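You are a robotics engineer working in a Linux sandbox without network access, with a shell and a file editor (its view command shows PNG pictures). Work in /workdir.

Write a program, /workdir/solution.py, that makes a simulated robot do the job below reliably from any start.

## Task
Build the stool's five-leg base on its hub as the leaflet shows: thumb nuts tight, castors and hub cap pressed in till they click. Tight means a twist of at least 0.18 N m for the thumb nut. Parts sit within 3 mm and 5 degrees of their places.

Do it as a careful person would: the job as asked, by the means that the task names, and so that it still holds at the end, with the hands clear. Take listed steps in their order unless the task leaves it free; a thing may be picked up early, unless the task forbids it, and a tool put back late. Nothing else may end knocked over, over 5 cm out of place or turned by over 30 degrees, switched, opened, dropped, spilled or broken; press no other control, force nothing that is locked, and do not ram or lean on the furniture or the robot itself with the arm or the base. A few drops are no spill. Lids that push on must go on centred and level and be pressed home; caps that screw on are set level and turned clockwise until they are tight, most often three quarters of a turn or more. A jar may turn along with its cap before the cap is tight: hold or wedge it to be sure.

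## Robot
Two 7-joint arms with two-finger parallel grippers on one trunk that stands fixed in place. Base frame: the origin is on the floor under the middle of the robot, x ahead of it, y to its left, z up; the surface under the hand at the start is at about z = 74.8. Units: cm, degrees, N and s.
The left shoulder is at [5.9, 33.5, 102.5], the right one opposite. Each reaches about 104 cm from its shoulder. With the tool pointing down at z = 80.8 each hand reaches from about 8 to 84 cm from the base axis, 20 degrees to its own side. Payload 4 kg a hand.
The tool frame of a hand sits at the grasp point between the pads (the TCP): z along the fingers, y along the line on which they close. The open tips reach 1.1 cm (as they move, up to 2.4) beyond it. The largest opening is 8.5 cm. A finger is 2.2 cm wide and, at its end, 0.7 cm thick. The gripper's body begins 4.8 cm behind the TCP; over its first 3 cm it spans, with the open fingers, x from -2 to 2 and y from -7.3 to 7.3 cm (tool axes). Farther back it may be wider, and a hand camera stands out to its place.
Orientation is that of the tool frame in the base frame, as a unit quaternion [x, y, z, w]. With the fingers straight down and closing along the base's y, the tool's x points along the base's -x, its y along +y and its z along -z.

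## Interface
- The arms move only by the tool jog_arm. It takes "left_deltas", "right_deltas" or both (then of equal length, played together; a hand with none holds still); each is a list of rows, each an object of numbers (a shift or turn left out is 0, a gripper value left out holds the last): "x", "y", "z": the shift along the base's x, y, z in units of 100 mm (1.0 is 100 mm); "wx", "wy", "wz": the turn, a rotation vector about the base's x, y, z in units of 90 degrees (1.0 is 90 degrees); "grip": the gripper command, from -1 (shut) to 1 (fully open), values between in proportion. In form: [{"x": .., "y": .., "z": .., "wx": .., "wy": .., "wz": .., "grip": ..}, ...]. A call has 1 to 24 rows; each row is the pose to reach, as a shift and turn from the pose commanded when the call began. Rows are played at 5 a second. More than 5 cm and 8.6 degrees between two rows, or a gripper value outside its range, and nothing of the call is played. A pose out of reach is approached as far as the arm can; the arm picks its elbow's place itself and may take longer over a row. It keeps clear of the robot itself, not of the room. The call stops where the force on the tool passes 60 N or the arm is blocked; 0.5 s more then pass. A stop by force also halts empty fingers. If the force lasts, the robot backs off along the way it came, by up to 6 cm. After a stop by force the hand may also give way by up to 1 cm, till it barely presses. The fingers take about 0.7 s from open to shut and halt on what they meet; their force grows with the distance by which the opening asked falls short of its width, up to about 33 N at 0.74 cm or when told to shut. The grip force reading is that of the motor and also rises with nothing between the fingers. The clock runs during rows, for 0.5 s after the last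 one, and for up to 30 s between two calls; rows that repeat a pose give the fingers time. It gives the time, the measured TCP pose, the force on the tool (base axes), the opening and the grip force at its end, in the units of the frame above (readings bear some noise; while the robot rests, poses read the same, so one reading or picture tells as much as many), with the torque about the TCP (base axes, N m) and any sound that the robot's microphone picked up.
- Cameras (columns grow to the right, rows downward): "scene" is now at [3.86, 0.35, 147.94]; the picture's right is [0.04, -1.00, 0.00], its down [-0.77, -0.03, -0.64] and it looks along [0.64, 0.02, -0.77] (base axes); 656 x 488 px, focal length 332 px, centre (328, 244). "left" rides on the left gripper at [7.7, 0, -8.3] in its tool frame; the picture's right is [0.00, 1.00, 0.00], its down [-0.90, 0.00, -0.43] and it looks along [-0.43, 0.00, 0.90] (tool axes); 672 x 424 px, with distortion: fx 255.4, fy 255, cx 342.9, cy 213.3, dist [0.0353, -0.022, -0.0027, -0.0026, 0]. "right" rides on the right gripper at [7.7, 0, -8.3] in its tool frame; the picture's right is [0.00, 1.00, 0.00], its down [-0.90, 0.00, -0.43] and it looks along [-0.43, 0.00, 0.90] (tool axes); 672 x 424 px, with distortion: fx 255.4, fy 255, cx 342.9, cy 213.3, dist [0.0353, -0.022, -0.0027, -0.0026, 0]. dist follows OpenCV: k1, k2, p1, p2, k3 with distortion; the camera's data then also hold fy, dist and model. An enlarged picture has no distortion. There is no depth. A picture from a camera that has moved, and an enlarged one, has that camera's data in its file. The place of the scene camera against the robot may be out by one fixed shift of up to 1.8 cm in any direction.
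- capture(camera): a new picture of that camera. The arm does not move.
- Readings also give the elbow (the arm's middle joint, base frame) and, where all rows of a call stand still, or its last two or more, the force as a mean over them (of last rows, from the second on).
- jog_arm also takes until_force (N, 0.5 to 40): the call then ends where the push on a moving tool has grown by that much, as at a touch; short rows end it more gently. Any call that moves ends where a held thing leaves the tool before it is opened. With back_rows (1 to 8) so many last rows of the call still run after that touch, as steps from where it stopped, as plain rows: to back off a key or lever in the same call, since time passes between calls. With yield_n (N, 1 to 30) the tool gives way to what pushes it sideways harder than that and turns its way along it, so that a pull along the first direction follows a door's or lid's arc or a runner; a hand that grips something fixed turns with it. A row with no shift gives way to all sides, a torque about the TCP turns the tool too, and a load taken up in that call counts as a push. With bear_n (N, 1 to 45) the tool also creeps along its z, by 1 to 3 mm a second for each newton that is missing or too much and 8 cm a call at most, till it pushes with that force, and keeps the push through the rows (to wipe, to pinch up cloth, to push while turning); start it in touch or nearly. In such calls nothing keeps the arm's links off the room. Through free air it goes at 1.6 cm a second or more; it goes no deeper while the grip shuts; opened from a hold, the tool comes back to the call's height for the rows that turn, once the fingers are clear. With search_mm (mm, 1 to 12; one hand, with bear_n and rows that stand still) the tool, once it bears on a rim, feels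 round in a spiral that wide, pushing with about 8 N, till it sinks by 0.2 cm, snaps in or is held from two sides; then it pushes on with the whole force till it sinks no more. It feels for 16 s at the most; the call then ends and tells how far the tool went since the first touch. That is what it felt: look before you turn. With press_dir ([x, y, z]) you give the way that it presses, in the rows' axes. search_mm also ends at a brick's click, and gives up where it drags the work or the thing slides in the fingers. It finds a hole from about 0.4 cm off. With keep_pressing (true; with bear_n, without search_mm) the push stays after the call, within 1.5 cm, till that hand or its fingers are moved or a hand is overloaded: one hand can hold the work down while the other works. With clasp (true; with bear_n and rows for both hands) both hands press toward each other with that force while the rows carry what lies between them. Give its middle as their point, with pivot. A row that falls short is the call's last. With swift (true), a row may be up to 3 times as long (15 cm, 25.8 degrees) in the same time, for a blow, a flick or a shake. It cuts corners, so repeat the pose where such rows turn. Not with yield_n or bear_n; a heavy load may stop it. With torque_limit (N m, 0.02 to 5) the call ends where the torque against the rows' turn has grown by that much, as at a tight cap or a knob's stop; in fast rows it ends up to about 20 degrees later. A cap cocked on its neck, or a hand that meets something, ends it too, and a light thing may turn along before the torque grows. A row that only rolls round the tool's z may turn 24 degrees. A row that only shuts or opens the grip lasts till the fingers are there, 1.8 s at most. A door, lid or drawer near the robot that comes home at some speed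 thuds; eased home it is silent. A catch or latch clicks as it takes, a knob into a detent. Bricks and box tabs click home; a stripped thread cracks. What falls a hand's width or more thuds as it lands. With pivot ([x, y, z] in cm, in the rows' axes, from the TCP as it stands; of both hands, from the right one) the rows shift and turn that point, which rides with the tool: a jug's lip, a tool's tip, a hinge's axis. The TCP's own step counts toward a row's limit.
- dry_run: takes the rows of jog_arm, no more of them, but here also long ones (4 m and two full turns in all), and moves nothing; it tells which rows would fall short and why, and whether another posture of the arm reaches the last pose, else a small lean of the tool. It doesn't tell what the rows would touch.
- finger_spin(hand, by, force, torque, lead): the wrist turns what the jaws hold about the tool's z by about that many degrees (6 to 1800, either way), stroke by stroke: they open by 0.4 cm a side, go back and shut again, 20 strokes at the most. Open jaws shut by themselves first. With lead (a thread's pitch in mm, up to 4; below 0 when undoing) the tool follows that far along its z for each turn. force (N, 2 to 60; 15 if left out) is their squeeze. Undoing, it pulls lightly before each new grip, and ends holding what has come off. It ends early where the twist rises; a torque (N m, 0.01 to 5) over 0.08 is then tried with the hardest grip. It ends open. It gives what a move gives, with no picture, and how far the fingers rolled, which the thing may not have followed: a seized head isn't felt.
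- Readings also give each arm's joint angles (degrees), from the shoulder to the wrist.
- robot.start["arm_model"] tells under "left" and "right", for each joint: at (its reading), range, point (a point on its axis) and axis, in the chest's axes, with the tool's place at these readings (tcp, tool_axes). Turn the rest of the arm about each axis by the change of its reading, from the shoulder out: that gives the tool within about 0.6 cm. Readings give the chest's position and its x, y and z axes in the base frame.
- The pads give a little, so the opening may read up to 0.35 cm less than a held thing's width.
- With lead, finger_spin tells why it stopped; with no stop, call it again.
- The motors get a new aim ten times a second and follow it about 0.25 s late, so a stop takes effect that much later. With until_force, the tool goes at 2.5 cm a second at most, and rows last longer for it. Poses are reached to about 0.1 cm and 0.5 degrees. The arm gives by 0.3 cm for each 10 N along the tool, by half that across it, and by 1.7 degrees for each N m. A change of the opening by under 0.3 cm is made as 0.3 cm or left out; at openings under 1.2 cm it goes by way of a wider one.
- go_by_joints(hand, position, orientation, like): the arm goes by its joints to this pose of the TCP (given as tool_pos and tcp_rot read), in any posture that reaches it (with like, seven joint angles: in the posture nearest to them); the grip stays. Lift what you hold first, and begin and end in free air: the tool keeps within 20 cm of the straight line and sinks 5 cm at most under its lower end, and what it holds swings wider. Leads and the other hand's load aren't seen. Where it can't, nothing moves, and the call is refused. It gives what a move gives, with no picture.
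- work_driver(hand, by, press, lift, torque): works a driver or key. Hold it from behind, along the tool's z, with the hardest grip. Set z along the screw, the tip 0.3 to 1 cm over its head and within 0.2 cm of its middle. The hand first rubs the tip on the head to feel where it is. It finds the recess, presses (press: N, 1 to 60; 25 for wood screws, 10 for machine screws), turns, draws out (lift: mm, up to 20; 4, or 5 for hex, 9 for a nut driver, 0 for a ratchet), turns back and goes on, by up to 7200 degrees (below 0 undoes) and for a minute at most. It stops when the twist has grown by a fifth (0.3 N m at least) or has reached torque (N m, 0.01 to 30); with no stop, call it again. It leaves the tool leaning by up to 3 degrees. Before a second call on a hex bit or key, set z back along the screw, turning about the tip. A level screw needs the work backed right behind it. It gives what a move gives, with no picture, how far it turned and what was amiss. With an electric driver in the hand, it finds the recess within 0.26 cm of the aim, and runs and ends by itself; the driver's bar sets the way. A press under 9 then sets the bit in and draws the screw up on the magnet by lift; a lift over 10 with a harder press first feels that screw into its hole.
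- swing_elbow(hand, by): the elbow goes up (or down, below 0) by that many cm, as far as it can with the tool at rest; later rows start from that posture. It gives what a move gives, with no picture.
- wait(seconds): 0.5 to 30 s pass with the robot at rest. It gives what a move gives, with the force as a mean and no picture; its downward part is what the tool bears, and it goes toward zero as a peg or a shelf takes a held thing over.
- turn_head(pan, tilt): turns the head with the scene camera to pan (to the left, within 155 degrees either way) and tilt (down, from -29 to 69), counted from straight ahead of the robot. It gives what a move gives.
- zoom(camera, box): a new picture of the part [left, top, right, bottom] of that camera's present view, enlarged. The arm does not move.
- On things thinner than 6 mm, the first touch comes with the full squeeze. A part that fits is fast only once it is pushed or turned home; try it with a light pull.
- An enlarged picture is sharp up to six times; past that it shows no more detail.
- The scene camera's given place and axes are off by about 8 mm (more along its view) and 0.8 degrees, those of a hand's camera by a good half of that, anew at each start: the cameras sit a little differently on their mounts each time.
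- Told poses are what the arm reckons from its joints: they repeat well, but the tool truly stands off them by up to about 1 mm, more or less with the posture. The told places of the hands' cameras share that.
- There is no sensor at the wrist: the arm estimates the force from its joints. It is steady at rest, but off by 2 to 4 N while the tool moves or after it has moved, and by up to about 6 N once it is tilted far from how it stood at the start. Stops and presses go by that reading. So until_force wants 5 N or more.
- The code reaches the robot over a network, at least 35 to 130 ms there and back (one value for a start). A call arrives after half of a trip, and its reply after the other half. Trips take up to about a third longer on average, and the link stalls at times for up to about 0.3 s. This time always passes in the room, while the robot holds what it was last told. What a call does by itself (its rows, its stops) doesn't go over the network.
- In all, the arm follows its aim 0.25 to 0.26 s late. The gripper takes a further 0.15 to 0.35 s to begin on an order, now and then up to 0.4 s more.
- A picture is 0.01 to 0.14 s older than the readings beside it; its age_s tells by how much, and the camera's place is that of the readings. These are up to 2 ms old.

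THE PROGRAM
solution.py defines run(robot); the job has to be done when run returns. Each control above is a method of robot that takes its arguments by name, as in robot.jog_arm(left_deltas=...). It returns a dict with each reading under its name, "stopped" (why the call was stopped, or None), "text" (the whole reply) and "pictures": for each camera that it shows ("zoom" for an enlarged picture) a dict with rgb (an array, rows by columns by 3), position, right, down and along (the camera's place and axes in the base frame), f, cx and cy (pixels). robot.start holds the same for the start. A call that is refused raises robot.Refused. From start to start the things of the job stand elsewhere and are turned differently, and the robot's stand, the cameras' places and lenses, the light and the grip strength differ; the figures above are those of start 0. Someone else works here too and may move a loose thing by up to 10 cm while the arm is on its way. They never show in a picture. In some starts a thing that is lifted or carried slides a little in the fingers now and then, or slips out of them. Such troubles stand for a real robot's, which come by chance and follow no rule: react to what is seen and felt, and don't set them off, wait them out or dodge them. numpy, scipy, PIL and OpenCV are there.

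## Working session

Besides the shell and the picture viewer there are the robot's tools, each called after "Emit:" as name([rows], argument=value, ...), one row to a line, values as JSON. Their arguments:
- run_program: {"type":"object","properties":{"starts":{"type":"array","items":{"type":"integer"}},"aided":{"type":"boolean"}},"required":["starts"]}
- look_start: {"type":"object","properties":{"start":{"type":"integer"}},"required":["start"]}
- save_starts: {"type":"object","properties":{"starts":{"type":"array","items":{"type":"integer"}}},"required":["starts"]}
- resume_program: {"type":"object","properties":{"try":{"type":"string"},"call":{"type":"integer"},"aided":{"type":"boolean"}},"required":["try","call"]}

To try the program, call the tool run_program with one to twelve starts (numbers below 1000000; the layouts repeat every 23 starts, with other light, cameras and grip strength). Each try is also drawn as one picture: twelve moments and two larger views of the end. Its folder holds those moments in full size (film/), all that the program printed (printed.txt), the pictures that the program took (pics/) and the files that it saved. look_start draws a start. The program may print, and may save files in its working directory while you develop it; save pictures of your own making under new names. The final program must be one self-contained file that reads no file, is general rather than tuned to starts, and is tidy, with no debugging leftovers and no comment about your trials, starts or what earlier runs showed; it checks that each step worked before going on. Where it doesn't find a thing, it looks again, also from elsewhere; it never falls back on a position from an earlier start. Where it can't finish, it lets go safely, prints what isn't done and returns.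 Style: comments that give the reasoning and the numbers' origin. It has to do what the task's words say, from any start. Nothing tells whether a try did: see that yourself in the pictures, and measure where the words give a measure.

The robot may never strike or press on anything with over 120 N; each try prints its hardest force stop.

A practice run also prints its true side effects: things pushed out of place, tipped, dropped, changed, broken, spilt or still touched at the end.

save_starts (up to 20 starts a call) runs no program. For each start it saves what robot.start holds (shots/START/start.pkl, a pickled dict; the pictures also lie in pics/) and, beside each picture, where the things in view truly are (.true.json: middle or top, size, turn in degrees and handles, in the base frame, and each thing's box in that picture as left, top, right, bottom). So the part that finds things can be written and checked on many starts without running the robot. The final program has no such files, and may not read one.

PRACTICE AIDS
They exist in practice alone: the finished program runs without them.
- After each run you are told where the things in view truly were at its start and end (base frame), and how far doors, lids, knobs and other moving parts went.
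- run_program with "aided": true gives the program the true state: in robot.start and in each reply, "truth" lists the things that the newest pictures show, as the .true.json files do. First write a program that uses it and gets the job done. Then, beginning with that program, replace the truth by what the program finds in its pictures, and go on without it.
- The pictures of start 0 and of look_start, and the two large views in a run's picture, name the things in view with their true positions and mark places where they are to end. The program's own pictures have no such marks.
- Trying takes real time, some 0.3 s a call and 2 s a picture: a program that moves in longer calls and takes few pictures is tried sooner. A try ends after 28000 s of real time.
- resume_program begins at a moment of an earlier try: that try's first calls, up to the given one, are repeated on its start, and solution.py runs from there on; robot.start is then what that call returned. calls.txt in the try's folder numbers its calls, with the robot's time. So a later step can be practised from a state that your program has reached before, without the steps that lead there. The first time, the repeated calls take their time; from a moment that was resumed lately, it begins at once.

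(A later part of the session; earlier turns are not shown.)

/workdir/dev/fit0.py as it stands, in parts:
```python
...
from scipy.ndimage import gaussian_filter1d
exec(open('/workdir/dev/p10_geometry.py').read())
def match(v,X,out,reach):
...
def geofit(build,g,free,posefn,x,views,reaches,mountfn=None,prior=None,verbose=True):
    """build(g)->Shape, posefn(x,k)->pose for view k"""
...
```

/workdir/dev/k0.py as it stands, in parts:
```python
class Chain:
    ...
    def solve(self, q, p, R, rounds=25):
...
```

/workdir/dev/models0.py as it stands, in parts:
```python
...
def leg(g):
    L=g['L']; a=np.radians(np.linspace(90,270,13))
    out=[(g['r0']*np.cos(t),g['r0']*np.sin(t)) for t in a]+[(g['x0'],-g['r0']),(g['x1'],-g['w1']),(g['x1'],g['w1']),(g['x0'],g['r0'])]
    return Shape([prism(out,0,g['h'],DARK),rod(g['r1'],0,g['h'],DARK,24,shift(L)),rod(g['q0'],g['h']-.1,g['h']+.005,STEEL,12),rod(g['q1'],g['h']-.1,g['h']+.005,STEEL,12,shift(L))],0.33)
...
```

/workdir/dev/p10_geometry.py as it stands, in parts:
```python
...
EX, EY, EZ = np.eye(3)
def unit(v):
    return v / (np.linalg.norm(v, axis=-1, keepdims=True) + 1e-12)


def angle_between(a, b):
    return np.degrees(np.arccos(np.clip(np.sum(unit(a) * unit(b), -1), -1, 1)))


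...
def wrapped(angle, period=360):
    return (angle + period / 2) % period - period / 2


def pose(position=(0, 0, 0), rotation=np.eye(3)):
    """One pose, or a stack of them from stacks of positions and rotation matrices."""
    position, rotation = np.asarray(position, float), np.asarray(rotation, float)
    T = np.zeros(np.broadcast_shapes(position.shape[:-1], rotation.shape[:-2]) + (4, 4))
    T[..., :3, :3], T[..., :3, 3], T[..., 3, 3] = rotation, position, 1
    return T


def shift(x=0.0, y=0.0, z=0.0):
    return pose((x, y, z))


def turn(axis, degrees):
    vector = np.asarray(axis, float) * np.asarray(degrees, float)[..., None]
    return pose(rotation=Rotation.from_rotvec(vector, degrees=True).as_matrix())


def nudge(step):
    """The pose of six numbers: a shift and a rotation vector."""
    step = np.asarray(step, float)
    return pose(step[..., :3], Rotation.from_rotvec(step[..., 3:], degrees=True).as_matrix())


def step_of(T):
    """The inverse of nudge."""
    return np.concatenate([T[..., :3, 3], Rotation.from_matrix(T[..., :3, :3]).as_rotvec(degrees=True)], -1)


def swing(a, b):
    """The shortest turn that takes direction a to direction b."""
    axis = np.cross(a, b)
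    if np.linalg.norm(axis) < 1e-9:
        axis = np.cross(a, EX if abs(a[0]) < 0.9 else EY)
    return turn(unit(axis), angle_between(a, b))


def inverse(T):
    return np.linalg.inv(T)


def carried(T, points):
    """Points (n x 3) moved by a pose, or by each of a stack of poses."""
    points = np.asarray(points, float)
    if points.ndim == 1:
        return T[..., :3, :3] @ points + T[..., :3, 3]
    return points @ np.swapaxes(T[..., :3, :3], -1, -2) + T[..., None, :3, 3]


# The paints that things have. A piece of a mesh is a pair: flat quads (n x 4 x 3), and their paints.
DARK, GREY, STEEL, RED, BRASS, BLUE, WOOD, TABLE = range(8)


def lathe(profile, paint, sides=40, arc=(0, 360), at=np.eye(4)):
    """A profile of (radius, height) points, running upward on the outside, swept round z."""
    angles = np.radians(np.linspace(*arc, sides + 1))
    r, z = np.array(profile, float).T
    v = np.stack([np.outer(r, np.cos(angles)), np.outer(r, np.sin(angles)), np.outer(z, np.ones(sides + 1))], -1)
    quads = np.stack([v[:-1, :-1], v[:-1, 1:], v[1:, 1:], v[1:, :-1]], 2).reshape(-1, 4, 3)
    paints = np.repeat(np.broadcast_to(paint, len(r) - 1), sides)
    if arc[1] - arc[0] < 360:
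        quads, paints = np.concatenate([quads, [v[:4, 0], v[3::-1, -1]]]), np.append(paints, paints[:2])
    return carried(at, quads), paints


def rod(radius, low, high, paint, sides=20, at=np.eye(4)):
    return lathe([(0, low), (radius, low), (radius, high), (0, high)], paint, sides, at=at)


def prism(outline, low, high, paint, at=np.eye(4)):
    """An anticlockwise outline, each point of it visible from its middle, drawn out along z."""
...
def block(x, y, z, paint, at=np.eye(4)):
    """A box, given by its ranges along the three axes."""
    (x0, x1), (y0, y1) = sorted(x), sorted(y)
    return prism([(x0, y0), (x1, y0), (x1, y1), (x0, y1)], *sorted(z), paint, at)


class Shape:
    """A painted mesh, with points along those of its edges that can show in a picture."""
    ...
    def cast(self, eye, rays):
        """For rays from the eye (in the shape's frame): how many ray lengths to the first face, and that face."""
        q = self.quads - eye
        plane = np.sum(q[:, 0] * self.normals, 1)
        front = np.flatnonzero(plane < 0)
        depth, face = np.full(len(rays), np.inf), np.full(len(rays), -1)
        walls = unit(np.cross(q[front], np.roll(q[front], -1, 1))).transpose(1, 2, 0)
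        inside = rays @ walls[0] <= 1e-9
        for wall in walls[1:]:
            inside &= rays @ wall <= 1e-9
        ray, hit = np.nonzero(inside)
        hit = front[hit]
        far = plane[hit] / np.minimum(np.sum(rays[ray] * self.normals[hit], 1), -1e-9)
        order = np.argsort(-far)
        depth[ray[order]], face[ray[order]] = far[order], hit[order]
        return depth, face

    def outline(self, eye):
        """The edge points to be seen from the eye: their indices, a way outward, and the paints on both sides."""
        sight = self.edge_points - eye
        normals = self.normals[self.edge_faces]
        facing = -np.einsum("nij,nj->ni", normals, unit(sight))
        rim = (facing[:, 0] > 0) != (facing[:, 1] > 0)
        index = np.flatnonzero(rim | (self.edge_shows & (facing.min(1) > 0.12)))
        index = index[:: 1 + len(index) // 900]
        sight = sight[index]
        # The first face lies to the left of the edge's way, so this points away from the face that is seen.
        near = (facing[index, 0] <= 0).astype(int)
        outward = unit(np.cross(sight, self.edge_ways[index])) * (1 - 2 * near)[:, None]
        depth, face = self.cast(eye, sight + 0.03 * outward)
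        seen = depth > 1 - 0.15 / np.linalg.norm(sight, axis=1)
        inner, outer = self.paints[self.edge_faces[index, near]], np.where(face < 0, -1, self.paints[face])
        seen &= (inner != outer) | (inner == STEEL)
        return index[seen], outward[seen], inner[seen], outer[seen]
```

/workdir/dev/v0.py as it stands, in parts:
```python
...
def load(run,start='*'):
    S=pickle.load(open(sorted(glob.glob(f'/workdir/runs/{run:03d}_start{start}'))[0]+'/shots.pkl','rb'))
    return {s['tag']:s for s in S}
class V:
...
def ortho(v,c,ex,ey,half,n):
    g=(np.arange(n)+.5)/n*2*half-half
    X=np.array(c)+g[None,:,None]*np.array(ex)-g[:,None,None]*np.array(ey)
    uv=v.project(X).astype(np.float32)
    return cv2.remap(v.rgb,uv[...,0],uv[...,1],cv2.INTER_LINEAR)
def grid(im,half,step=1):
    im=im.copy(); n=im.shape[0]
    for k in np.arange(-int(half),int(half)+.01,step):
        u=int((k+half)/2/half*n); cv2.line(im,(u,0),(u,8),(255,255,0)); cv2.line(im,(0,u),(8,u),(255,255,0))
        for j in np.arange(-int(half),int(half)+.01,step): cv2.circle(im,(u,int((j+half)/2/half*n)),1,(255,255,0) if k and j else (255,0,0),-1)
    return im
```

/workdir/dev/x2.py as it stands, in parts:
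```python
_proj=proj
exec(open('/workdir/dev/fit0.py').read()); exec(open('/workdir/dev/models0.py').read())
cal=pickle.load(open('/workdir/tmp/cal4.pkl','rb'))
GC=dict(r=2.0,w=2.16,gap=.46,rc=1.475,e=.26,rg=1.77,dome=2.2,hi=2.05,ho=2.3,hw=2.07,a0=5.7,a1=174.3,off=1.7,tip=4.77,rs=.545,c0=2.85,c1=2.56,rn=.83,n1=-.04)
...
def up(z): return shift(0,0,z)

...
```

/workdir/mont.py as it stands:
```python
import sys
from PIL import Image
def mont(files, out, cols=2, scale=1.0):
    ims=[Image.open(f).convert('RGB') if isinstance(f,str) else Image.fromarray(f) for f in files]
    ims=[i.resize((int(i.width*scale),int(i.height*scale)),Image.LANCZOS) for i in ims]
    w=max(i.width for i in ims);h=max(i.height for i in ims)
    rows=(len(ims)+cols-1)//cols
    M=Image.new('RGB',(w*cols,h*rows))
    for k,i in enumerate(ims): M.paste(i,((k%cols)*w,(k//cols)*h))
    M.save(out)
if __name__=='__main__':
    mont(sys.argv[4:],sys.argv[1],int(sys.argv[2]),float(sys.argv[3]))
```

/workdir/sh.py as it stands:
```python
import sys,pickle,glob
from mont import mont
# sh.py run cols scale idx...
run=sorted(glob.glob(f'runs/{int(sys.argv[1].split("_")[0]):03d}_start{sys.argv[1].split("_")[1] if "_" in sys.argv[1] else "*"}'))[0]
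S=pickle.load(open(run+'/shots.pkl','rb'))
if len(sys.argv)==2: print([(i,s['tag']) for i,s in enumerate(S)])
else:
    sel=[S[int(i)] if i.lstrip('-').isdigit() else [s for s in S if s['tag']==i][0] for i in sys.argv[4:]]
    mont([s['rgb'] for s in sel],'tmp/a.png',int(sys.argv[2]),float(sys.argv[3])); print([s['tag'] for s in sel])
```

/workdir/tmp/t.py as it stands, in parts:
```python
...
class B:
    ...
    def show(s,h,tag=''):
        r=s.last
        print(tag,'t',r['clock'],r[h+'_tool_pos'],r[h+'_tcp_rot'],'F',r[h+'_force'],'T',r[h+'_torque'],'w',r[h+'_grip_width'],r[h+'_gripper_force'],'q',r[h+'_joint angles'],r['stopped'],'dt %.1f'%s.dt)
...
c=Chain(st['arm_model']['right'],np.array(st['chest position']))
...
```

View /workdir/tmp/a.png

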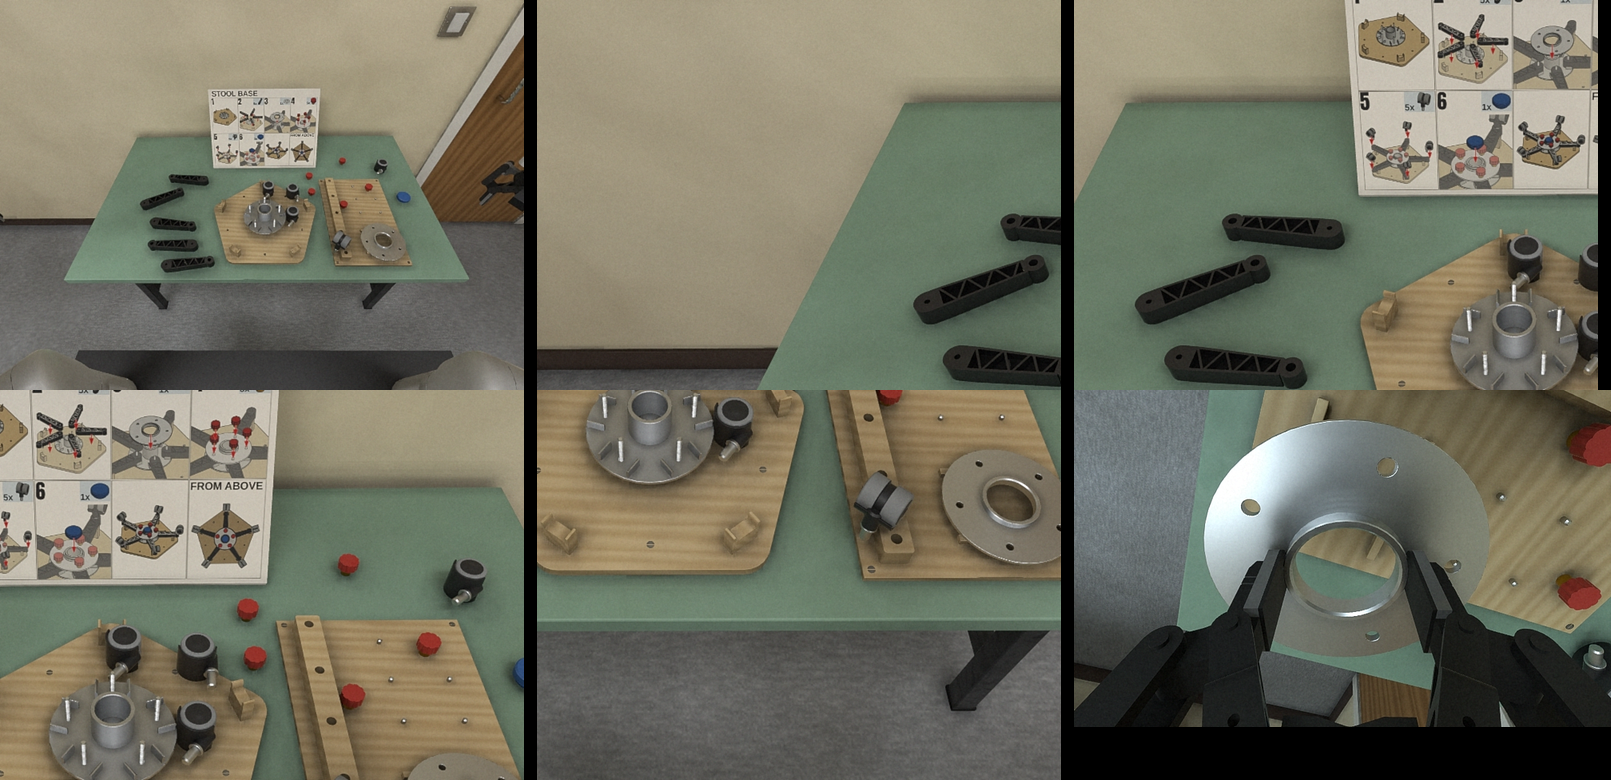

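```bash
cd /workdir; python sh.py 4 | tr -d "()'," | cut -c1-1500; python sh.py 5 | tr -d "()'," | cut -c1-1200; python - <<'EOF'
exec(open('dev/v0.py').read())
S=load(10,9)
for t in('full','t01','mid2','mid2z'):
    p=S[t]; print(t,p['rgb'].shape,{k:(np.round(v,3) if k not in('model',) else v) for k,v in p.items() if k not in('rgb','tag','cam','tool')})
st=pickle.load(open('shots/0/start.pkl','rb'))
for h in('left','right'):
    m=st['arm_model'][h]; print(h,m['at'],np.round(m['point'],1).tolist(),np.round(m['axis'][6],2),m['tcp'],m['tool_axes'])
EOF
```

```text
[0 scene 1 hub_right_20_22_0 2 hub_right_20_22_0z 3 hub_right_90_20_0 4 hub_right_90_20_0z 5 hub_right_160_22_0 6 hub_right_160_22_0z 7 hub_right_230_20_0 8 hub_right_230_20_0z 9 hub_right_-70_20_0 10 hub_right_-70_20_0z 11 hub_right_90_32_0 12 hub_right_90_32_0z 13 hub_right_70_24_-30 14 hub_right_70_24_-30z 15 hub_right_130_24_25 16 hub_right_130_24_25z 17 ring_0_0 18 ring_0_0z 19 ring_-90_0 20 ring_-90_0z 21 ring_-180_0 22 ring_-180_0z 23 ring_-30_-30 24 ring_-30_-30z 25 castor_0_0 26 castor_0_0z 27 castor_-90_0 28 castor_-90_0z 29 castor_-180_0 30 castor_-180_0z 31 castor_-30_-30 32 castor_-30_-30z 33 castor4_0_0 34 castor4_0_0z 35 castor4_-90_0 36 castor4_-90_0z 37 castor4_-180_0 38 castor4_-180_0z 39 castor4_-30_-30 40 castor4_-30_-30z 41 nut_0_0 42 nut_0_0z 43 nut_-90_0 44 nut_-90_0z 45 nut_-180_0 46 nut_-180_0z 47 nut_-30_-30 48 nut_-30_-30z 49 nut5_0_0 50 nut5_0_0z 51 nut5_-90_0 52 nut5_-90_0z 53 nut5_-180_0 54 nut5_-180_0z 55 nut5_-30_-30 56 nut5_-30_-30z 57 kit_0_0 58 kit_0_0z 59 kit_-90_0 60 kit_-90_0z 61 kit_-180_0 62 kit_-180_0z 63 kit_-30_-30 64 kit_-30_-30z 65 hub_left_20_22_0 66 hub_left_20_22_0z 67 hub_left_90_20_0 68 hub_left_90_20_0z 69 hub_left_160_22_0 70 hub_left_160_22_0z 71 hub_left_230_20_0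 72 hub_left_230_20_0z 73 hub_left_-70_20_0 74 hub_left_-70_20_0z 75 hub_left_90_32_0 76 hub_left_90_32_0z 77 hub_left_70_24_-30 78 hub_left_70_24_-30z 79 hub_left_130_24_25 80 hub_left_130_24_25z 81 leg_0_0 82 leg_0_0z 83 leg_90_0 84 leg_90_0z 85 leg_180_0 86 leg_
[0 cap_-90_0 1 cap_-90_0z 2 cap_-50_-20 3 cap_-50_-20z 4 cap_-150_0 5 cap_-150_0z 6 fing8.5 7 fing6 8 fing4 9 fing2.5 10 fing1.2 11 fing0 12 side-90_8.5 13 side-90_3 14 side-180_8.5 15 side-180_3 16 scene 17 leaf 18 leaf2 19 leaf3]
full (488, 656, 3) {'position': array([  3.93,  -0.01, 148.02]), 'right': array([-0.001, -1.   ,  0.   ]), 'down': array([-0.766,  0.001, -0.643]), 'along': array([ 0.643, -0.001, -0.766]), 'f': np.float64(323.7), 'cx': np.float64(328.0), 'cy': np.float64(244.0), 'age_s': np.float64(0.033)}
t01 (488, 656, 3) {'position': array([  3.93,  -0.01, 148.02]), 'right': array([-0.001, -1.   ,  0.   ]), 'down': array([-0.766,  0.001, -0.643]), 'along': array([ 0.643, -0.001, -0.766]), 'f': np.float64(983.1), 'cx': np.float64(540.6), 'cy': np.float64(347.3), 'age_s': np.float64(0.04)}
mid2 (424, 672, 3) {'position': array([ 43.56, -30.79,  94.31]), 'right': array([ 0.939,  0.344, -0.001]), 'down': array([ 0.31 , -0.847,  0.431]), 'along': array([ 0.148, -0.405, -0.902]), 'f': np.float64(255.4), 'cx': np.float64(342.9), 'cy': np.float64(213.3), 'fy': np.float64(255.0), 'dist': array([ 0.035, -0.022, -0.003, -0.003,  0.   ]), 'model': 'radial', 'age_s': np.float64(0.022)}
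mid2z (422, 672, 3) {'position': array([ 43.57, -30.81,  94.31]), 'right': array([ 0.939,  0.344, -0.001]), 'down': array([ 0.311, -0.847,  0.431]), 'along': array([ 0.148, -0.405, -0.902]), 'f': np.float64(326.9), 'cx': np.float64(331.8), 'cy': np.float64(143.6), 'age_s': np.float64(0.042)}
left [-8.2, 19.22, -24.96, 88.91, 8.3, 73.77, 162.22] [[6.0, 33.0, -12.8], [5.9, 33.5, 0.0], [12.7, 35.2, 19.9], [19.4, 35.5, 39.8], [38.2, 28.8, 34.1], [47.9, 25.6, 31.1], [47.9, 25.6, 14.3]] [-0.  0. -1.] [47.88, 25.62, 0.14] [[-1.0, 0.0016, 0.001], [0.0016, 1.0, 0.0], [-0.001, 0.0, -1.0]]
right [-5.21, 18.82, -42.67, 83.74, 12.73, 82.34, 142.36] [[6.0, -33.0, -12.8], [6.0, -33.5, 0.0], [12.6, -34.8, 19.9], [19.0, -34.9, 40.0], [35.0, -21.8, 37.3], [43.4, -15.4, 35.9], [43.4, -15.3, 19.2]] [-0. -0.  1.] [43.36, -15.34, 4.99] [[-1.0, 0.0005, -0.0005], [0.0005, 1.0, 0.0006], [0.0005, 0.0006, -1.0]]
```

```bash
cd /workdir; cat > tmp/t1.py <<'EOF'
exec(open('dev/fit0.py').read()); exec(open('dev/models0.py').read())
cal=pickle.load(open('tmp/cal4.pkl','rb'))
S=load(4); print([t for t in S if t.startswith('leg')])
GL=dict(L=12.8,r0=1.6,r1=1.35,x0=2.0,x1=11.8,w1=1.145,h=2.4,q0=.345,q1=.575); sh=leg(GL)
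import json
tr=json.load(open(glob.glob('shots/0/pics/*scene*.true.json')[0]))['things']
vs=[V(S[t],cal['left'][4:]) for t in ('leg_0_0z','leg_90_0z','leg_180_0z')]
v=vs[0]; r=v.R@np.array([(336-v.c[0])/v.f,(212-v.c[1])/v.f,1]); X=v.o+r*(75.2-v.o[2])/r[2]
t=min(tr,key=lambda t:np.linalg.norm(np.array(t['centre'])-X)); print(t)
T=shift(*t['centre'])@turn(EZ,t['yaw'])@shift(-6.25,0,-1.2)
g,x=geofit(lambda g:sh,{},[],lambda x,k:T@nudge(x),np.zeros(6),vs,(.4,.3,.2,.1,.07),None,lambda p:p*np.repeat((.03,.003),3)); T=T@nudge(x)
ims=[]
for v in vs:
    im=ortho(v,carried(T,[6,0,2.4]),T[:3,0],T[:3,1],8,1280); im=np.clip(im*2.5,0,255).astype(np.uint8); ims.append(grid(im,8)[480:800])
mont(ims,'tmp/a.png',1,1)
EOF
python tmp/t1.py
```

```text
['leg_0_0', 'leg_0_0z', 'leg_90_0', 'leg_90_0z', 'leg_180_0', 'leg_180_0z', 'leg_10_-30', 'leg_10_-30z']
{'name': 'stool leg', 'centre': [48.9, 37.1, 75.2], 'size': [15.8, 3.2, 2.4], 'yaw': -82.0, 'tilt': 0, 'foot_top_z': [74.0, 76.4], 'box': [163, 273, 228, 291]}
med res mm 0.047 x [ 0.045 -0.017 -0.046 -0.091 -0.16   0.275] {}
```

View /workdir/tmp/a.png

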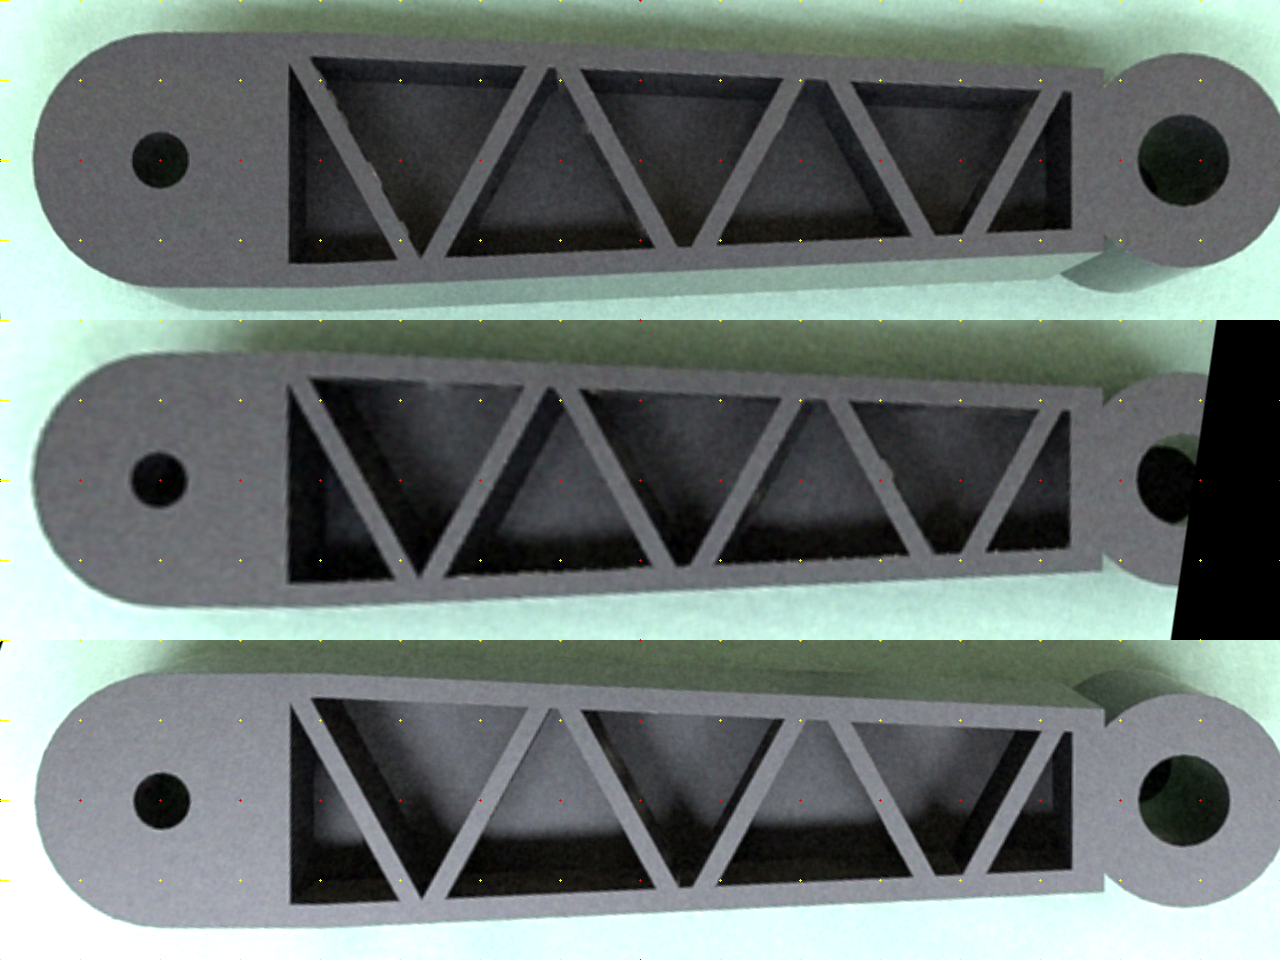

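```bash
cd /workdir; python - <<'EOF'
s=open('dev/p10_geometry.py').read()
s=s.replace('''# The paints that things have. A piece of a mesh is a pair: flat quads (n x 4 x 3), and their paints.
DARK, GREY, STEEL, RED, BRASS, BLUE, WOOD, TABLE = range(8)
''','''# The paints that things have. The gripper and the room around the table may have any colour.
# A piece of a mesh is a pair: flat quads (n x 4 x 3), and their paints.
BLACK, DARK, GREY, STEEL, RED, BRASS, BLUE, WOOD, TABLE, PAPER, GRIPPER, ROOM = range(12)
''')
s=s.replace('''    if arc[1] - arc[0] < 360:
''','''    if arc[1] - arc[0] < 360 and profile[0] == profile[-1]:
''')
s=s.replace('''        q = self.quads - eye
        plane = np.sum(q[:, 0] * self.normals, 1)
        front = np.flatnonzero(plane < 0)
        depth, face = np.full(len(rays), np.inf), np.full(len(rays), -1)
        walls = unit(np.cross(q[front], np.roll(q[front], -1, 1))).transpose(1, 2, 0)
        inside = rays @ walls[0] <= 1e-9
        for wall in walls[1:]:
            inside &= rays @ wall <= 1e-9
        ray, hit = np.nonzero(inside)
        hit = front[hit]
''','''        q = self.quads - eye
        plane = np.sum(q[:, 0] * self.normals, 1)
        front = np.flatnonzero(plane < 0)
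        depth, face = np.full(len(rays), np.inf), np.full(len(rays), -1)
        walls = unit(np.cross(q[front], np.roll(q[front], -1, 1))).transpose(1, 2, 0).astype(np.float32)
        ways = unit(rays).astype(np.float32)
        inside = ways @ walls[0] <= 1e-6
        for wall in walls[1:]:
            inside &= ways @ wall <= 1e-6
        ray, hit = np.divmod(np.flatnonzero(inside), max(1, len(front)))
        hit = front[hit]
''')
s=s.replace('''    def outline(self, eye):''','''    def outline(self, eye, count):''').replace("index = index[:: 1 + len(index) // 900]","index = index[np.linspace(0, len(index) - 1, min(count, len(index))).astype(int)]")
s=s.replace('''        seen &= (inner != outer) | (inner == STEEL)
''','')
s=s.replace('''"""The edge points to be seen from the eye: their indices, a way outward, and the paints on both sides."""''','''"""Edge points to be seen from the eye: their indices, a way outward, and the paints on both sides.

        The outer paint is -1 where the shape ends.
        """''')
open('dev/p10_geometry.py','w').write(s)
EOF
cp dev/p10_geometry.py tmp/p10_new.py
cat > dev/p00_head.py <<'EOF'
"""Builds the five-leg base of a stool on its hub: legs, clamp ring, thumb nuts, castors, hub cap."""

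import functools
import itertools

import cv2
import numpy as np
from scipy import ndimage
from scipy.spatial.transform import Rotation


EOF
cat > dev/p20_shapes.py <<'EOF'


# ----------------------------------------------------------------------------------------------
# The things of the job. Their sizes were measured in enlarged pictures of the hand cameras.
# ----------------------------------------------------------------------------------------------

FIFTHS = turn(EZ, 72.0 * np.arange(5))
HUB_HEIGHT = 3.6  # of the hub's disc over the table
STUD_CIRCLE, STUD_TOP, TUBE_TOP = 5.2, 3.7, 3.95
LEG_LENGTH, LEG_HEIGHT = 12.8, 2.4  # from hole to hole, and upright
RING_PLATE = 0.4
STEM_OFFSET, STEM_COLLAR, STEM_LENGTH = 1.7, 2.85, 1.92
CAP_PLUG = 0.87
RAIL_TOP = 3.26
RAIL_HOLES = pose([(7.5 * k, 0, RAIL_TOP) for k in range(-2, 3)])


def stand_pieces():
    """The hub on its jig. The origin is on top of the disc, and x points to a stud."""
    floor = 1.2 - HUB_HEIGHT
    corner = [(15.78 + 3 * np.cos(a), 3 * np.sin(a), 0) for a in np.radians([-36, -18, 0, 18, 36])]
    hub = [(0, -0.4), (7.05, -0.4), (7.05, 0), (2.36, 0), (2.36, TUBE_TOP), (1.93, TUBE_TOP), (1.93, 0), (0, 0)]
    pieces = [lathe(hub, STEEL), prism(carried(FIFTHS, corner).reshape(-1, 3)[:, :2], -HUB_HEIGHT, floor, WOOD)]
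    for at in FIFTHS:
        pieces += [rod(0.29, 0, STUD_TOP, STEEL, 10, at @ shift(STUD_CIRCLE)),
                   block((14.9, 16.33), (-1.67, 1.67), (floor, 0), WOOD, at)]
        for side in (1, -1):
            pieces += [block((4.6, 6.58), (1.69 * side, 1.9 * side), (0, 0.97), STEEL, at),
                       block((14.9, 16.33), (1.4 * side, 1.73 * side), (0, 0.9), WOOD, at)]
    return pieces


def kit_pieces():
    """The kit's board, with a rail that has holes for castors, two bars for the ring, and pins for nuts."""
    pieces = [block((-17.8, 18.2), (-20, 3.3), (0, 0.8), WOOD), block((-16.3, 16.7), (-1.5, 1.5), (0.8, RAIL_TOP), WOOD)]
    pieces += [rod(0.6, 1, RAIL_TOP + 0.01, BLACK, 14, shift(*hole[:2, 3])) for hole in RAIL_HOLES]
    pieces += [block((x - 0.5, x + 0.5), (-19, -7), (0.8, 1.6), WOOD) for x in (-13.8, -5.8)]
    pins = [(1.6, -9), (7.7, -9), (13.9, -9), (1.6, -16), (7.7, -16)]
    return pieces + [rod(0.25, 0.8, 1.4, WOOD, 6, shift(x, y)) for x, y in pins]


def leaflet_pieces():
    """A card that leans back. It is cut into strips, so that the height map follows its slope."""
    lean = turn(EY, 20)
    strips = [(0, z) for z in range(0, 28, 2)]
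    quads = np.array([[(0, 18.5, a), (0, -18.5, a), (0, -18.5, a + 2), (0, 18.5, a + 2)] for _, a in strips], float)
    return [block((0, 0.3), (-18.5, 18.5), (0, 26), PAPER, lean), (carried(lean, quads[:-1] - 0.01 * EX), np.full(len(quads) - 1, PAPER))]


def leg_pieces():
    """The origin is at the bottom of the small hole, x points to the tip, and the ribs are up."""
    end = [(1.6 * np.cos(a), 1.6 * np.sin(a)) for a in np.radians(np.linspace(90, 270, 13))]
    pockets = [[(1.62, 1.2), (1.62, -1.29), (2.96, -1.24)], [(1.88, 1.28), (3.27, -1.22), (4.58, 1.17)],
               [(3.57, -1.21), (6.18, -1.09), (4.92, 1.16)], [(5.25, 1.14), (6.55, -1.15), (7.8, 1.02)],
               [(6.95, -1.06), (9.38, -0.95), (8.2, 1.1)], [(8.63, 0.99), (9.85, -1.05), (11.0, 0.88)],
               [(10.32, -0.9), (11.38, -0.86), (11.38, 0.87)]]
    top = LEG_HEIGHT - 0.1, LEG_HEIGHT + 0.01
    return [prism(end + [(1.6, -1.6), (11.8, -1.14), (11.8, 1.14), (1.6, 1.6)], 0, LEG_HEIGHT, DARK),
            rod(1.35, 0, LEG_HEIGHT, DARK, 24, shift(LEG_LENGTH)),
            rod(0.345, -0.01, top[1], BLACK, 12), rod(0.575, *top, BLACK, 12, shift(LEG_LENGTH)),
            *(prism(pocket, *top, BLACK) for pocket in pockets)]


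def ring_pieces():
    """The origin is under the middle, and x points to a hole. Open sheets leave the holes free."""
    t = RING_PLATE
    pieces = [lathe([(5.65, 0), (6.8, 0), (6.8, t), (5.65, t)], STEEL, 60),
              lathe([(4.75, t), (2.86, t), (2.86, 1.2), (2.45, 1.2), (2.45, 0), (4.75, 0)], STEEL, 40)]
    for at in FIFTHS:
        pieces += [lathe([(0.95, t), (0.36, t), (0.36, 0), (0.95, 0)], STEEL, 16, at=at @ shift(STUD_CIRCLE)),
                   lathe([(5.7, t), (4.7, t)], STEEL, 6, (6, 66), at), lathe([(4.7, 0), (5.7, 0)], STEEL, 6, (6, 66), at)]
    return pieces


def nut_pieces():
    """The origin is under the brass sleeve. The ten lobes of the knob are only 0.1 deep, and left out."""
    return [lathe([(0, 0), (0.68, 0), (0.68, 1.19), (1.3, 1.19), (1.3, 2.4), (0, 2.4)], [BRASS, BRASS, RED, RED, RED], 28)]


def castor_pieces():
    """The origin is in the middle of the twin wheel, y along its axle; the stem points down, at x < 0."""
    axle = turn(EX, -90)
    half = [(1.77, 0.46), (2.0, 0.46), (2.0, 1.9), (1.92, 2.08), (1.74, 2.16), (1.475, 2.16), (0, 2.2)]
    paints = [GREY] * 5 + [DARK]
    tip = -STEM_COLLAR - STEM_LENGTH
    stem = [(0, tip), (0.445, tip), (0.545, tip + 0.12), (0.545, -STEM_COLLAR), (0.83, -STEM_COLLAR),
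            (0.83, -2.56), (0.83, 0.04), (0, 0.04)]
    hood = [(2.05, -2.07), (2.3, -2.07), (2.3, 2.07), (2.05, 2.07), (2.05, -2.07)]
    return [lathe([(r, -y) for r, y in half[::-1]] + half, paints[::-1] + [DARK] + paints, 28, at=axle),
            lathe(hood, DARK, 14, (5.7, 174.3), axle),
            lathe(stem, [STEEL] * 5 + [DARK] * 2, 16, at=shift(-STEM_OFFSET))]


def cap_pieces():
    """The origin is under the plug."""
    return [lathe([(0, 0), (1.85, 0), (1.85, CAP_PLUG), (2.35, CAP_PLUG), (2.35, 1.65), (2.15, 1.8), (0, 1.8)], BLUE, 32)]


def finger_joint(opening):
    """A finger swings on a link of 5.715 cm: where that link ends (y, z in the tool frame), and its angle."""
    angle = np.arcsin(opening / 11.43 - 0.094)
    return np.array([1.27 + 5.715 * np.sin(angle), 5.715 * np.cos(angle) - 7.72]), angle


def fingertip(opening):
    """How far the fingers reach beyond the TCP: 1.07 when open, 2.4 when shut."""
    return finger_joint(opening)[0][1] + 4.45


def finger_pieces(opening):
    """Both fingers with their links, drawn in the plane in which they swing."""
    joint, angle = finger_joint(opening)
    pad, tip = opening / 2, fingertip(opening)
    outer = joint + (1.79, -0.65)
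    knuckle = np.array([3.06, -8.37]) + 3.17 * np.array([np.sin(angle + 0.99), np.cos(angle + 0.99)])

    def link(a, b, half):
        along = unit(b - a) * half
        across = np.array([-along[1], along[0]])
        return [a - along - across, b + along - across, b + along + across, a - along + across]

    plates = [([(pad, tip - 3.75), (pad + 0.75, tip - 3.75), (pad + 0.75, tip), (pad, tip)], 1.1),
              ([joint + (-0.6, -0.5), outer + (0.5, -0.5), outer + (0.5, 0.5), (pad + 1.5, tip - 2.3),
                (pad + 0.75, tip - 1.7), (pad + 0.2, tip - 3.75)], 1.35),
              (link(np.array([1.27, -7.72]), joint, 0.55), 1.95),
              (link(knuckle, outer, 0.55), 1.35), (link(np.array([3.06, -8.37]), knuckle, 0.6), 1.35)]
    plane = pose(rotation=np.array([EY, EZ, EX]).T)
    return [prism(outline, -half, half, GRIPPER, turn(EZ, side) @ plane) for outline, half in plates for side in (0, 180)]


def body_pieces():
    """The gripper's body, the hand camera on its bracket, and the wrist."""
    return [block((-2, 2), (-3.8, 3.8), (-9, -6.2), GRIPPER), rod(3.9, -14.5, -8, GRIPPER, 12),
            block((3, 9.6), (-2.4, 2.4), (-12.5, -8.6), GRIPPER), rod(4.6, -33, -14.5, GRIPPER, 12),
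            block((3, 8.5), (-4.8, 4.8), (-19, -14), GRIPPER)]


@functools.lru_cache(None)
def gripper_shape(opening):
    return Shape(finger_pieces(opening) + body_pieces())
EOF
cat > dev/p30_vision.py <<'EOF'


# ----------------------------------------------------------------------------------------------
# Pictures. They are always read at points in space, so that lenses and zooms don't matter elsewhere.
# ----------------------------------------------------------------------------------------------

# Every picture is scaled so that the table and the wood have these colours.
STANDARD = {TABLE: (105, 145, 115), WOOD: (165, 138, 96)}
# The colours of the paints in pictures scaled that way, as means and spreads of three logarithms:
# brightness, red over green, and blue over green.
COLOURS = [(BLACK, (3.2, 0, 0), (0.4, 0.12, 0.12)), (DARK, (3.8, 0, 0), (0.4, 0.08, 0.08)),
           (GREY, (4.7, 0, 0), (0.35, 0.06, 0.06)), (STEEL, (5.0, 0.02, -0.03), (0.4, 0.07, 0.09)),
           (RED, (4.2, 1.1, -0.1), (0.4, 0.3, 0.15)), (BRASS, (4.2, 0.2, -0.6), (0.5, 0.12, 0.25)),
           (BLUE, (4.4, -0.5, 0.45), (0.4, 0.15, 0.15)), (WOOD, (4.8, 0.17, -0.34), (0.35, 0.05, 0.08)),
           (TABLE, (4.8, -0.29, -0.22), (0.35, 0.06, 0.06)), (PAPER, (5.2, 0.03, -0.08), (0.3, 0.06, 0.1))]
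LEVELS = 64  # per channel in the table of colours; their steps grow with the brightness, up to 400


def colour_features(rgb):
    logs = np.log(rgb + 10)
    return np.stack([logs.mean(-1), logs[..., 0] - logs[..., 1], logs[..., 2] - logs[..., 1]], -1)


@functools.lru_cache(None)
def paint_table():
    """For every colour, the logarithm of how well each paint explains it: 0 at best, and -3 at worst."""
    levels = ((np.arange(LEVELS) + 0.5) / LEVELS) ** 2 * 400
    features = colour_features(np.stack(np.meshgrid(levels, levels, levels, indexing="ij"), -1).reshape(-1, 3))
    density = np.zeros((len(features), ROOM + 1))
    for paint, mean, spread in COLOURS:
        # Long tails, since shadows and reflections throw colours far off.
        density[:, paint] += (1 + np.sum(((features - mean) / spread) ** 2, 1) / 6) ** -4.5 / np.prod(spread)
    table = np.log(0.05 + 0.95 * density / density.max(1, keepdims=True))
    table[:, GRIPPER:] = 0
    return table.astype(np.float32)


def likeness(colours):
    level = np.minimum(np.sqrt(colours / 400) * LEVELS, LEVELS - 1).astype(np.int32)
    return paint_table()[level @ np.array([LEVELS ** 2, LEVELS, 1], np.int32)]


class Camera:
    def __init__(self, name):
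        self.name = name
        self.mount = np.eye(4)  # where the camera truly is, seen from its told place


class Picture:
    """A whole picture of one camera, with the enlarged parts that were taken from the same place."""

    def __init__(self, camera, shot, offset=(0, 0, 0), gripper=None):
        axes = Rotation.from_matrix(np.column_stack([shot["right"], shot["down"], shot["along"]])).as_matrix()
        self.camera, self.told, self.gripper = camera, pose(shot["position"] + np.array(offset), axes), gripper
        self.balance = np.ones(3, np.float32)
        self.tiles = [(shot, cv2.GaussianBlur(shot["rgb"].astype(np.float32), (0, 0), 0.7))]

    @property
    def frame(self):
        return self.told @ self.camera.mount

    @property
    def eye(self):
        return self.frame[:3, 3]

    def add(self, shot):
        """An enlarged part has its own exposure: match it to the whole picture."""
        image = cv2.GaussianBlur(shot["rgb"].astype(np.float32), (0, 0), 0.9)
        v, u = np.mgrid[10:image.shape[0] - 10:8, 10:image.shape[1] - 10:8]
        rays = np.stack([u - shot["cx"], v - shot["cy"], np.full(u.shape, shot["f"])], -1)
        whole = self.read(0, self.slopes(carried(self.frame, rays)).reshape(-1, 2))[0].mean(0)
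        self.tiles.append((shot, image * whole / image[v, u].mean((0, 1))))

    def slopes(self, points):
        frame = self.frame
        local = (points - frame[:3, 3]) @ frame[:3, :3]
        # The lens formula folds back beyond a slope of about 2, which is outside every picture.
        return np.clip(local[..., :2] / np.maximum(local[..., 2:], 1e-3), -1.8, 1.8)

    def pixels(self, slopes, tile=0):
        shot = self.tiles[tile][0]
        x, y = slopes[..., 0], slopes[..., 1]
        if shot.get("dist") is not None:
            k1, k2, p1, p2, k3 = shot["dist"]
            r = x * x + y * y
            radial = 1 + r * (k1 + r * (k2 + r * k3))
            x, y = x * radial + 2 * p1 * x * y + p2 * (r + 2 * x * x), y * radial + p1 * (r + 2 * y * y) + 2 * p2 * x * y
        return np.stack([shot["f"] * x + shot["cx"], shot.get("fy", shot["f"]) * y + shot["cy"]], -1)

    def read(self, tile, slopes):
        """The colours of one tile along these slopes, and which of them lie inside it."""
        image = self.tiles[tile][1]
        uv = self.pixels(slopes, tile) - 0.5
        inside = np.all((uv > 1) & (uv < np.array(image.shape[1::-1]) - 2), 1)
        grid = np.resize(uv.astype(np.float32), (len(uv) // 1000 + 1, 1000, 2))
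        return cv2.remap(image, grid, None, cv2.INTER_LINEAR).reshape(-1, 3)[:len(uv)], inside

    def colours(self, points):
        """The colours toward points of space, and the focal length that they were seen with (0: not seen)."""
        slopes = self.slopes(points).reshape(-1, 2)
        colours, focal = np.zeros((len(slopes), 3), np.float32), np.zeros(len(slopes))
        for tile in sorted(range(len(self.tiles)), key=lambda k: -self.tiles[k][0]["f"]):
            open_ = np.flatnonzero(focal == 0)
            if len(open_):
                values, inside = self.read(tile, slopes[open_])
                colours[open_[inside]], focal[open_[inside]] = values[inside], self.tiles[tile][0]["f"]
        return (colours * self.balance).reshape(points.shape), focal.reshape(points.shape[:-1])

    def set_balance(self, scene):
        x, y = np.meshgrid(np.linspace(-1.2, 1.2, 48), np.linspace(-0.8, 0.8, 32))
        points = carried(self.frame, np.column_stack([x.ravel(), y.ravel(), np.ones(x.size)]))
        colours, focal = self.colours(points)
        paint = scene.sight(self, points)[1]
        ratios = np.concatenate([standard / (colours[(paint == p) & (focal > 0)] + 1) for p, standard in STANDARD.items()])
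        if len(ratios) > 10:
            level = np.exp(np.log(ratios).mean(1, keepdims=True))
            self.balance = (self.balance * np.median(level) * np.median(ratios / level, 0)).astype(np.float32)


# ----------------------------------------------------------------------------------------------
# Fitting a shape's edges to pictures
# ----------------------------------------------------------------------------------------------

def match_edges(scene, picture, thing, T, reach, count=300):
    """Looks for the edges of a thing, supposed at T, up to reach cm from where they should show.

    Gives points on the edges, the way outward at each, how far that way the picture has the edge,
    how well that edge fits the paints (0 to 1), and the size of a pixel there.
    """
    shape, eye = thing.kind.shape, picture.eye
    index, outward, inner, outer = shape.outline(carried(inverse(T), eye), count)
    points, outward = carried(T, shape.edge_points[index]), outward @ T[:3, :3].T
    distance, focal = np.linalg.norm(points - eye, axis=1), picture.colours(points)[1]
    depth, behind = scene.sight(picture, points + 0.12 * outward, thing)
    outer = np.where(outer < 0, behind, outer)
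    keep = (focal > 0) & (depth > 1 - 0.4 / distance) & (outer != GRIPPER) & ((inner != outer) | (inner == STEEL))
    points, outward, inner, outer = points[keep], outward[keep], inner[keep], outer[keep]
    pixel = distance[keep] / focal[keep]
    step = np.maximum(reach / 10, 0.8 * pixel)[:, None]
    offsets = np.arange(-13, 14) * step
    line = points[:, None] + offsets[..., None] * outward[:, None]
    aside = (np.cross(unit(points - eye), outward) * step)[:, None]
    colours, focal = picture.colours(np.stack([line - aside, line + aside]))
    colours, rows = colours.mean(0), np.arange(len(points))
    # An edge is a peak of the change of colour; it counts the more, the better the paints on its sides fit.
    change = np.linalg.norm(colours[:, 4:-2] - colours[:, 2:-4], axis=2) / (colours.mean((1, 2))[:, None] + 25)
    like = likeness(colours)
    side = ndimage.uniform_filter1d(like[rows, :, inner] - like[rows, :, outer], 3, axis=1)
    fitting = np.where((inner == STEEL)[:, None], 0.4, 0.08) + np.clip(side[:, 1:-5] - side[:, 5:-1], 0, 1)
    fitting = np.minimum(fitting, 1) * np.minimum(change / 0.15, 1) * (focal > 0).all((0, 2))[:, None]
    peak = change == ndimage.maximum_filter1d(change, 3, axis=1)
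    peak[:, [0, -1]] = False
    near = np.exp(-0.5 * (offsets[:, 3:-3] / np.maximum(0.6 * reach, 2 * pixel)[:, None]) ** 2)
    k = np.argmax(peak * fitting * near * change ** 0.5, 1).clip(1, 19)
    a, b, c = change[rows, k - 1], change[rows, k], change[rows, k + 1]
    found = offsets[rows, k + 3] + step[:, 0] * np.clip(0.5 * (a - c) / np.minimum(a - 2 * b + c, -1e-6), -1, 1)
    return points, outward, found, (peak * fitting)[rows, k], pixel


def fit(scene, pictures, thing, T, spread, reaches, axes=np.eye(3), mount_spread=None, count=300):
    """The pose near T at which the thing's edges best lie on those in the pictures.

    spread tells how far the thing may be off, as shifts along and turns about the given axes.
    With mount_spread, the mount of the pictures' camera is corrected along with it.
    """
    camera, middle = pictures[0].camera, thing.kind.shape.middle
    spread = np.array([*spread, *([1e-6] * 6 if mount_spread is None else mount_spread)], float)
    total = np.zeros(12)
    for reach in reaches:
        centre = pose(carried(T, middle), axes)
        rows, misses, weights, scales = [], [], [], []
        for picture in pictures:
            points, outward, found, fitting, pixel = match_edges(scene, picture, thing, T, reach, count)
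            lens = picture.frame[:3, :3]
            rows.append(np.hstack([outward @ axes, np.radians(np.cross(points - centre[:3, 3], outward) @ axes),
                                   -outward @ lens, np.radians(np.cross(outward, points - picture.eye) @ lens)]))
            misses.append(found)
            weights.append(fitting)
            scales.append(np.maximum(reach / 4, 0.7 * pixel))
        rows, misses, weights, scales = (np.concatenate(a) for a in (rows, misses, weights, scales))
        rows, step = rows * spread, np.zeros(12)
        for widen in (3, 2, 1, 1):
            # The errors of neighbouring points are alike, so a picture counts as only 25 of them.
            trust = weights / (1 + ((misses - rows @ step) / (widen * scales)) ** 2) ** 2 / scales ** 2
            trust *= 25 * len(pictures) / (weights.sum() + 10)
            step = np.linalg.solve(rows.T * trust @ rows + np.eye(12), rows.T * trust @ misses - total)
        total += step
        T = centre @ nudge((step * spread)[:6]) @ inverse(centre) @ T
        if mount_spread is not None:
            camera.mount = camera.mount @ nudge((step * spread)[6:])
    return T


def edge_share(scene, picture, thing, T):
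    """The share of the thing's edges that the picture shows where they should be."""
    _, _, found, fitting, pixel = match_edges(scene, picture, thing, T, 0.15)
    return np.sum(fitting * np.exp(-0.5 * (found / (0.04 + 0.7 * pixel)) ** 2)) / (len(found) + 5)
EOF
cat > dev/p40_scene.py <<'EOF'


# ----------------------------------------------------------------------------------------------
# The scene: what is known to be on the table, and finding what isn't yet
# ----------------------------------------------------------------------------------------------

SIDE = 29  # a template is this many cells wide
ROLLS = np.arange(0.0, 360, 10)


def frame_along(way):
    """A pose whose z points this way."""
    return swing(EZ, way)


def square(cells, size):
    """A square grid of points in the plane z = 0, with x growing along each row."""
    steps = (np.arange(cells) - (cells - 1) / 2) * size
    x, y = np.meshgrid(steps, steps)
    return np.stack([x, y, 0 * x], -1)


class Kind:
    """A sort of thing: its shape, how many there are, and which of its axes is up when it lies flat."""

    def __init__(self, name, pieces, count, rests, round_=False, spacing=0.3):
        self.name, self.shape, self.count, self.round = name, Shape(pieces, spacing), count, round_
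        self.rests = np.array(rests, float)
        self.paints = np.unique(self.shape.paints)
        self.cell = 2 * self.shape.radius / (SIDE - 1)

    @functools.cached_property
    def templates(self):
        """Frames that look at the shape from all round, and where each of them sees each paint."""
        if self.round:
            frames = turn(EY, np.arange(0.0, 181, 10))
        else:
            # A spiral spreads 160 ways evenly, about 16 degrees apart.
            k = np.arange(160) + 0.5
            frames = turn(EZ, 137.508 * k) @ turn(EY, np.degrees(np.arccos(1 - k / 80)))
        grid, far, seen = square(SIDE, self.cell).reshape(-1, 3), 40 * self.shape.radius, []
        for frame in frames[:, :3, :3]:
            face = self.shape.cast(self.shape.middle - far * frame[:, 2], (grid + far * EZ) @ frame.T)[1]
            seen.append((face >= 0) & (self.shape.paints[face] == self.paints[:, None]))
        return frames, np.array(seen, np.float32).reshape(len(frames), -1)

    def tilt(self, T):
        """How far a pose is from lying flat."""
        return np.min([angle_between(T[..., 2, :3], rest) for rest in self.rests], 0)

    def levelled(self, T):
        rest = self.rests[np.argmax(self.rests @ T[2, :3])]
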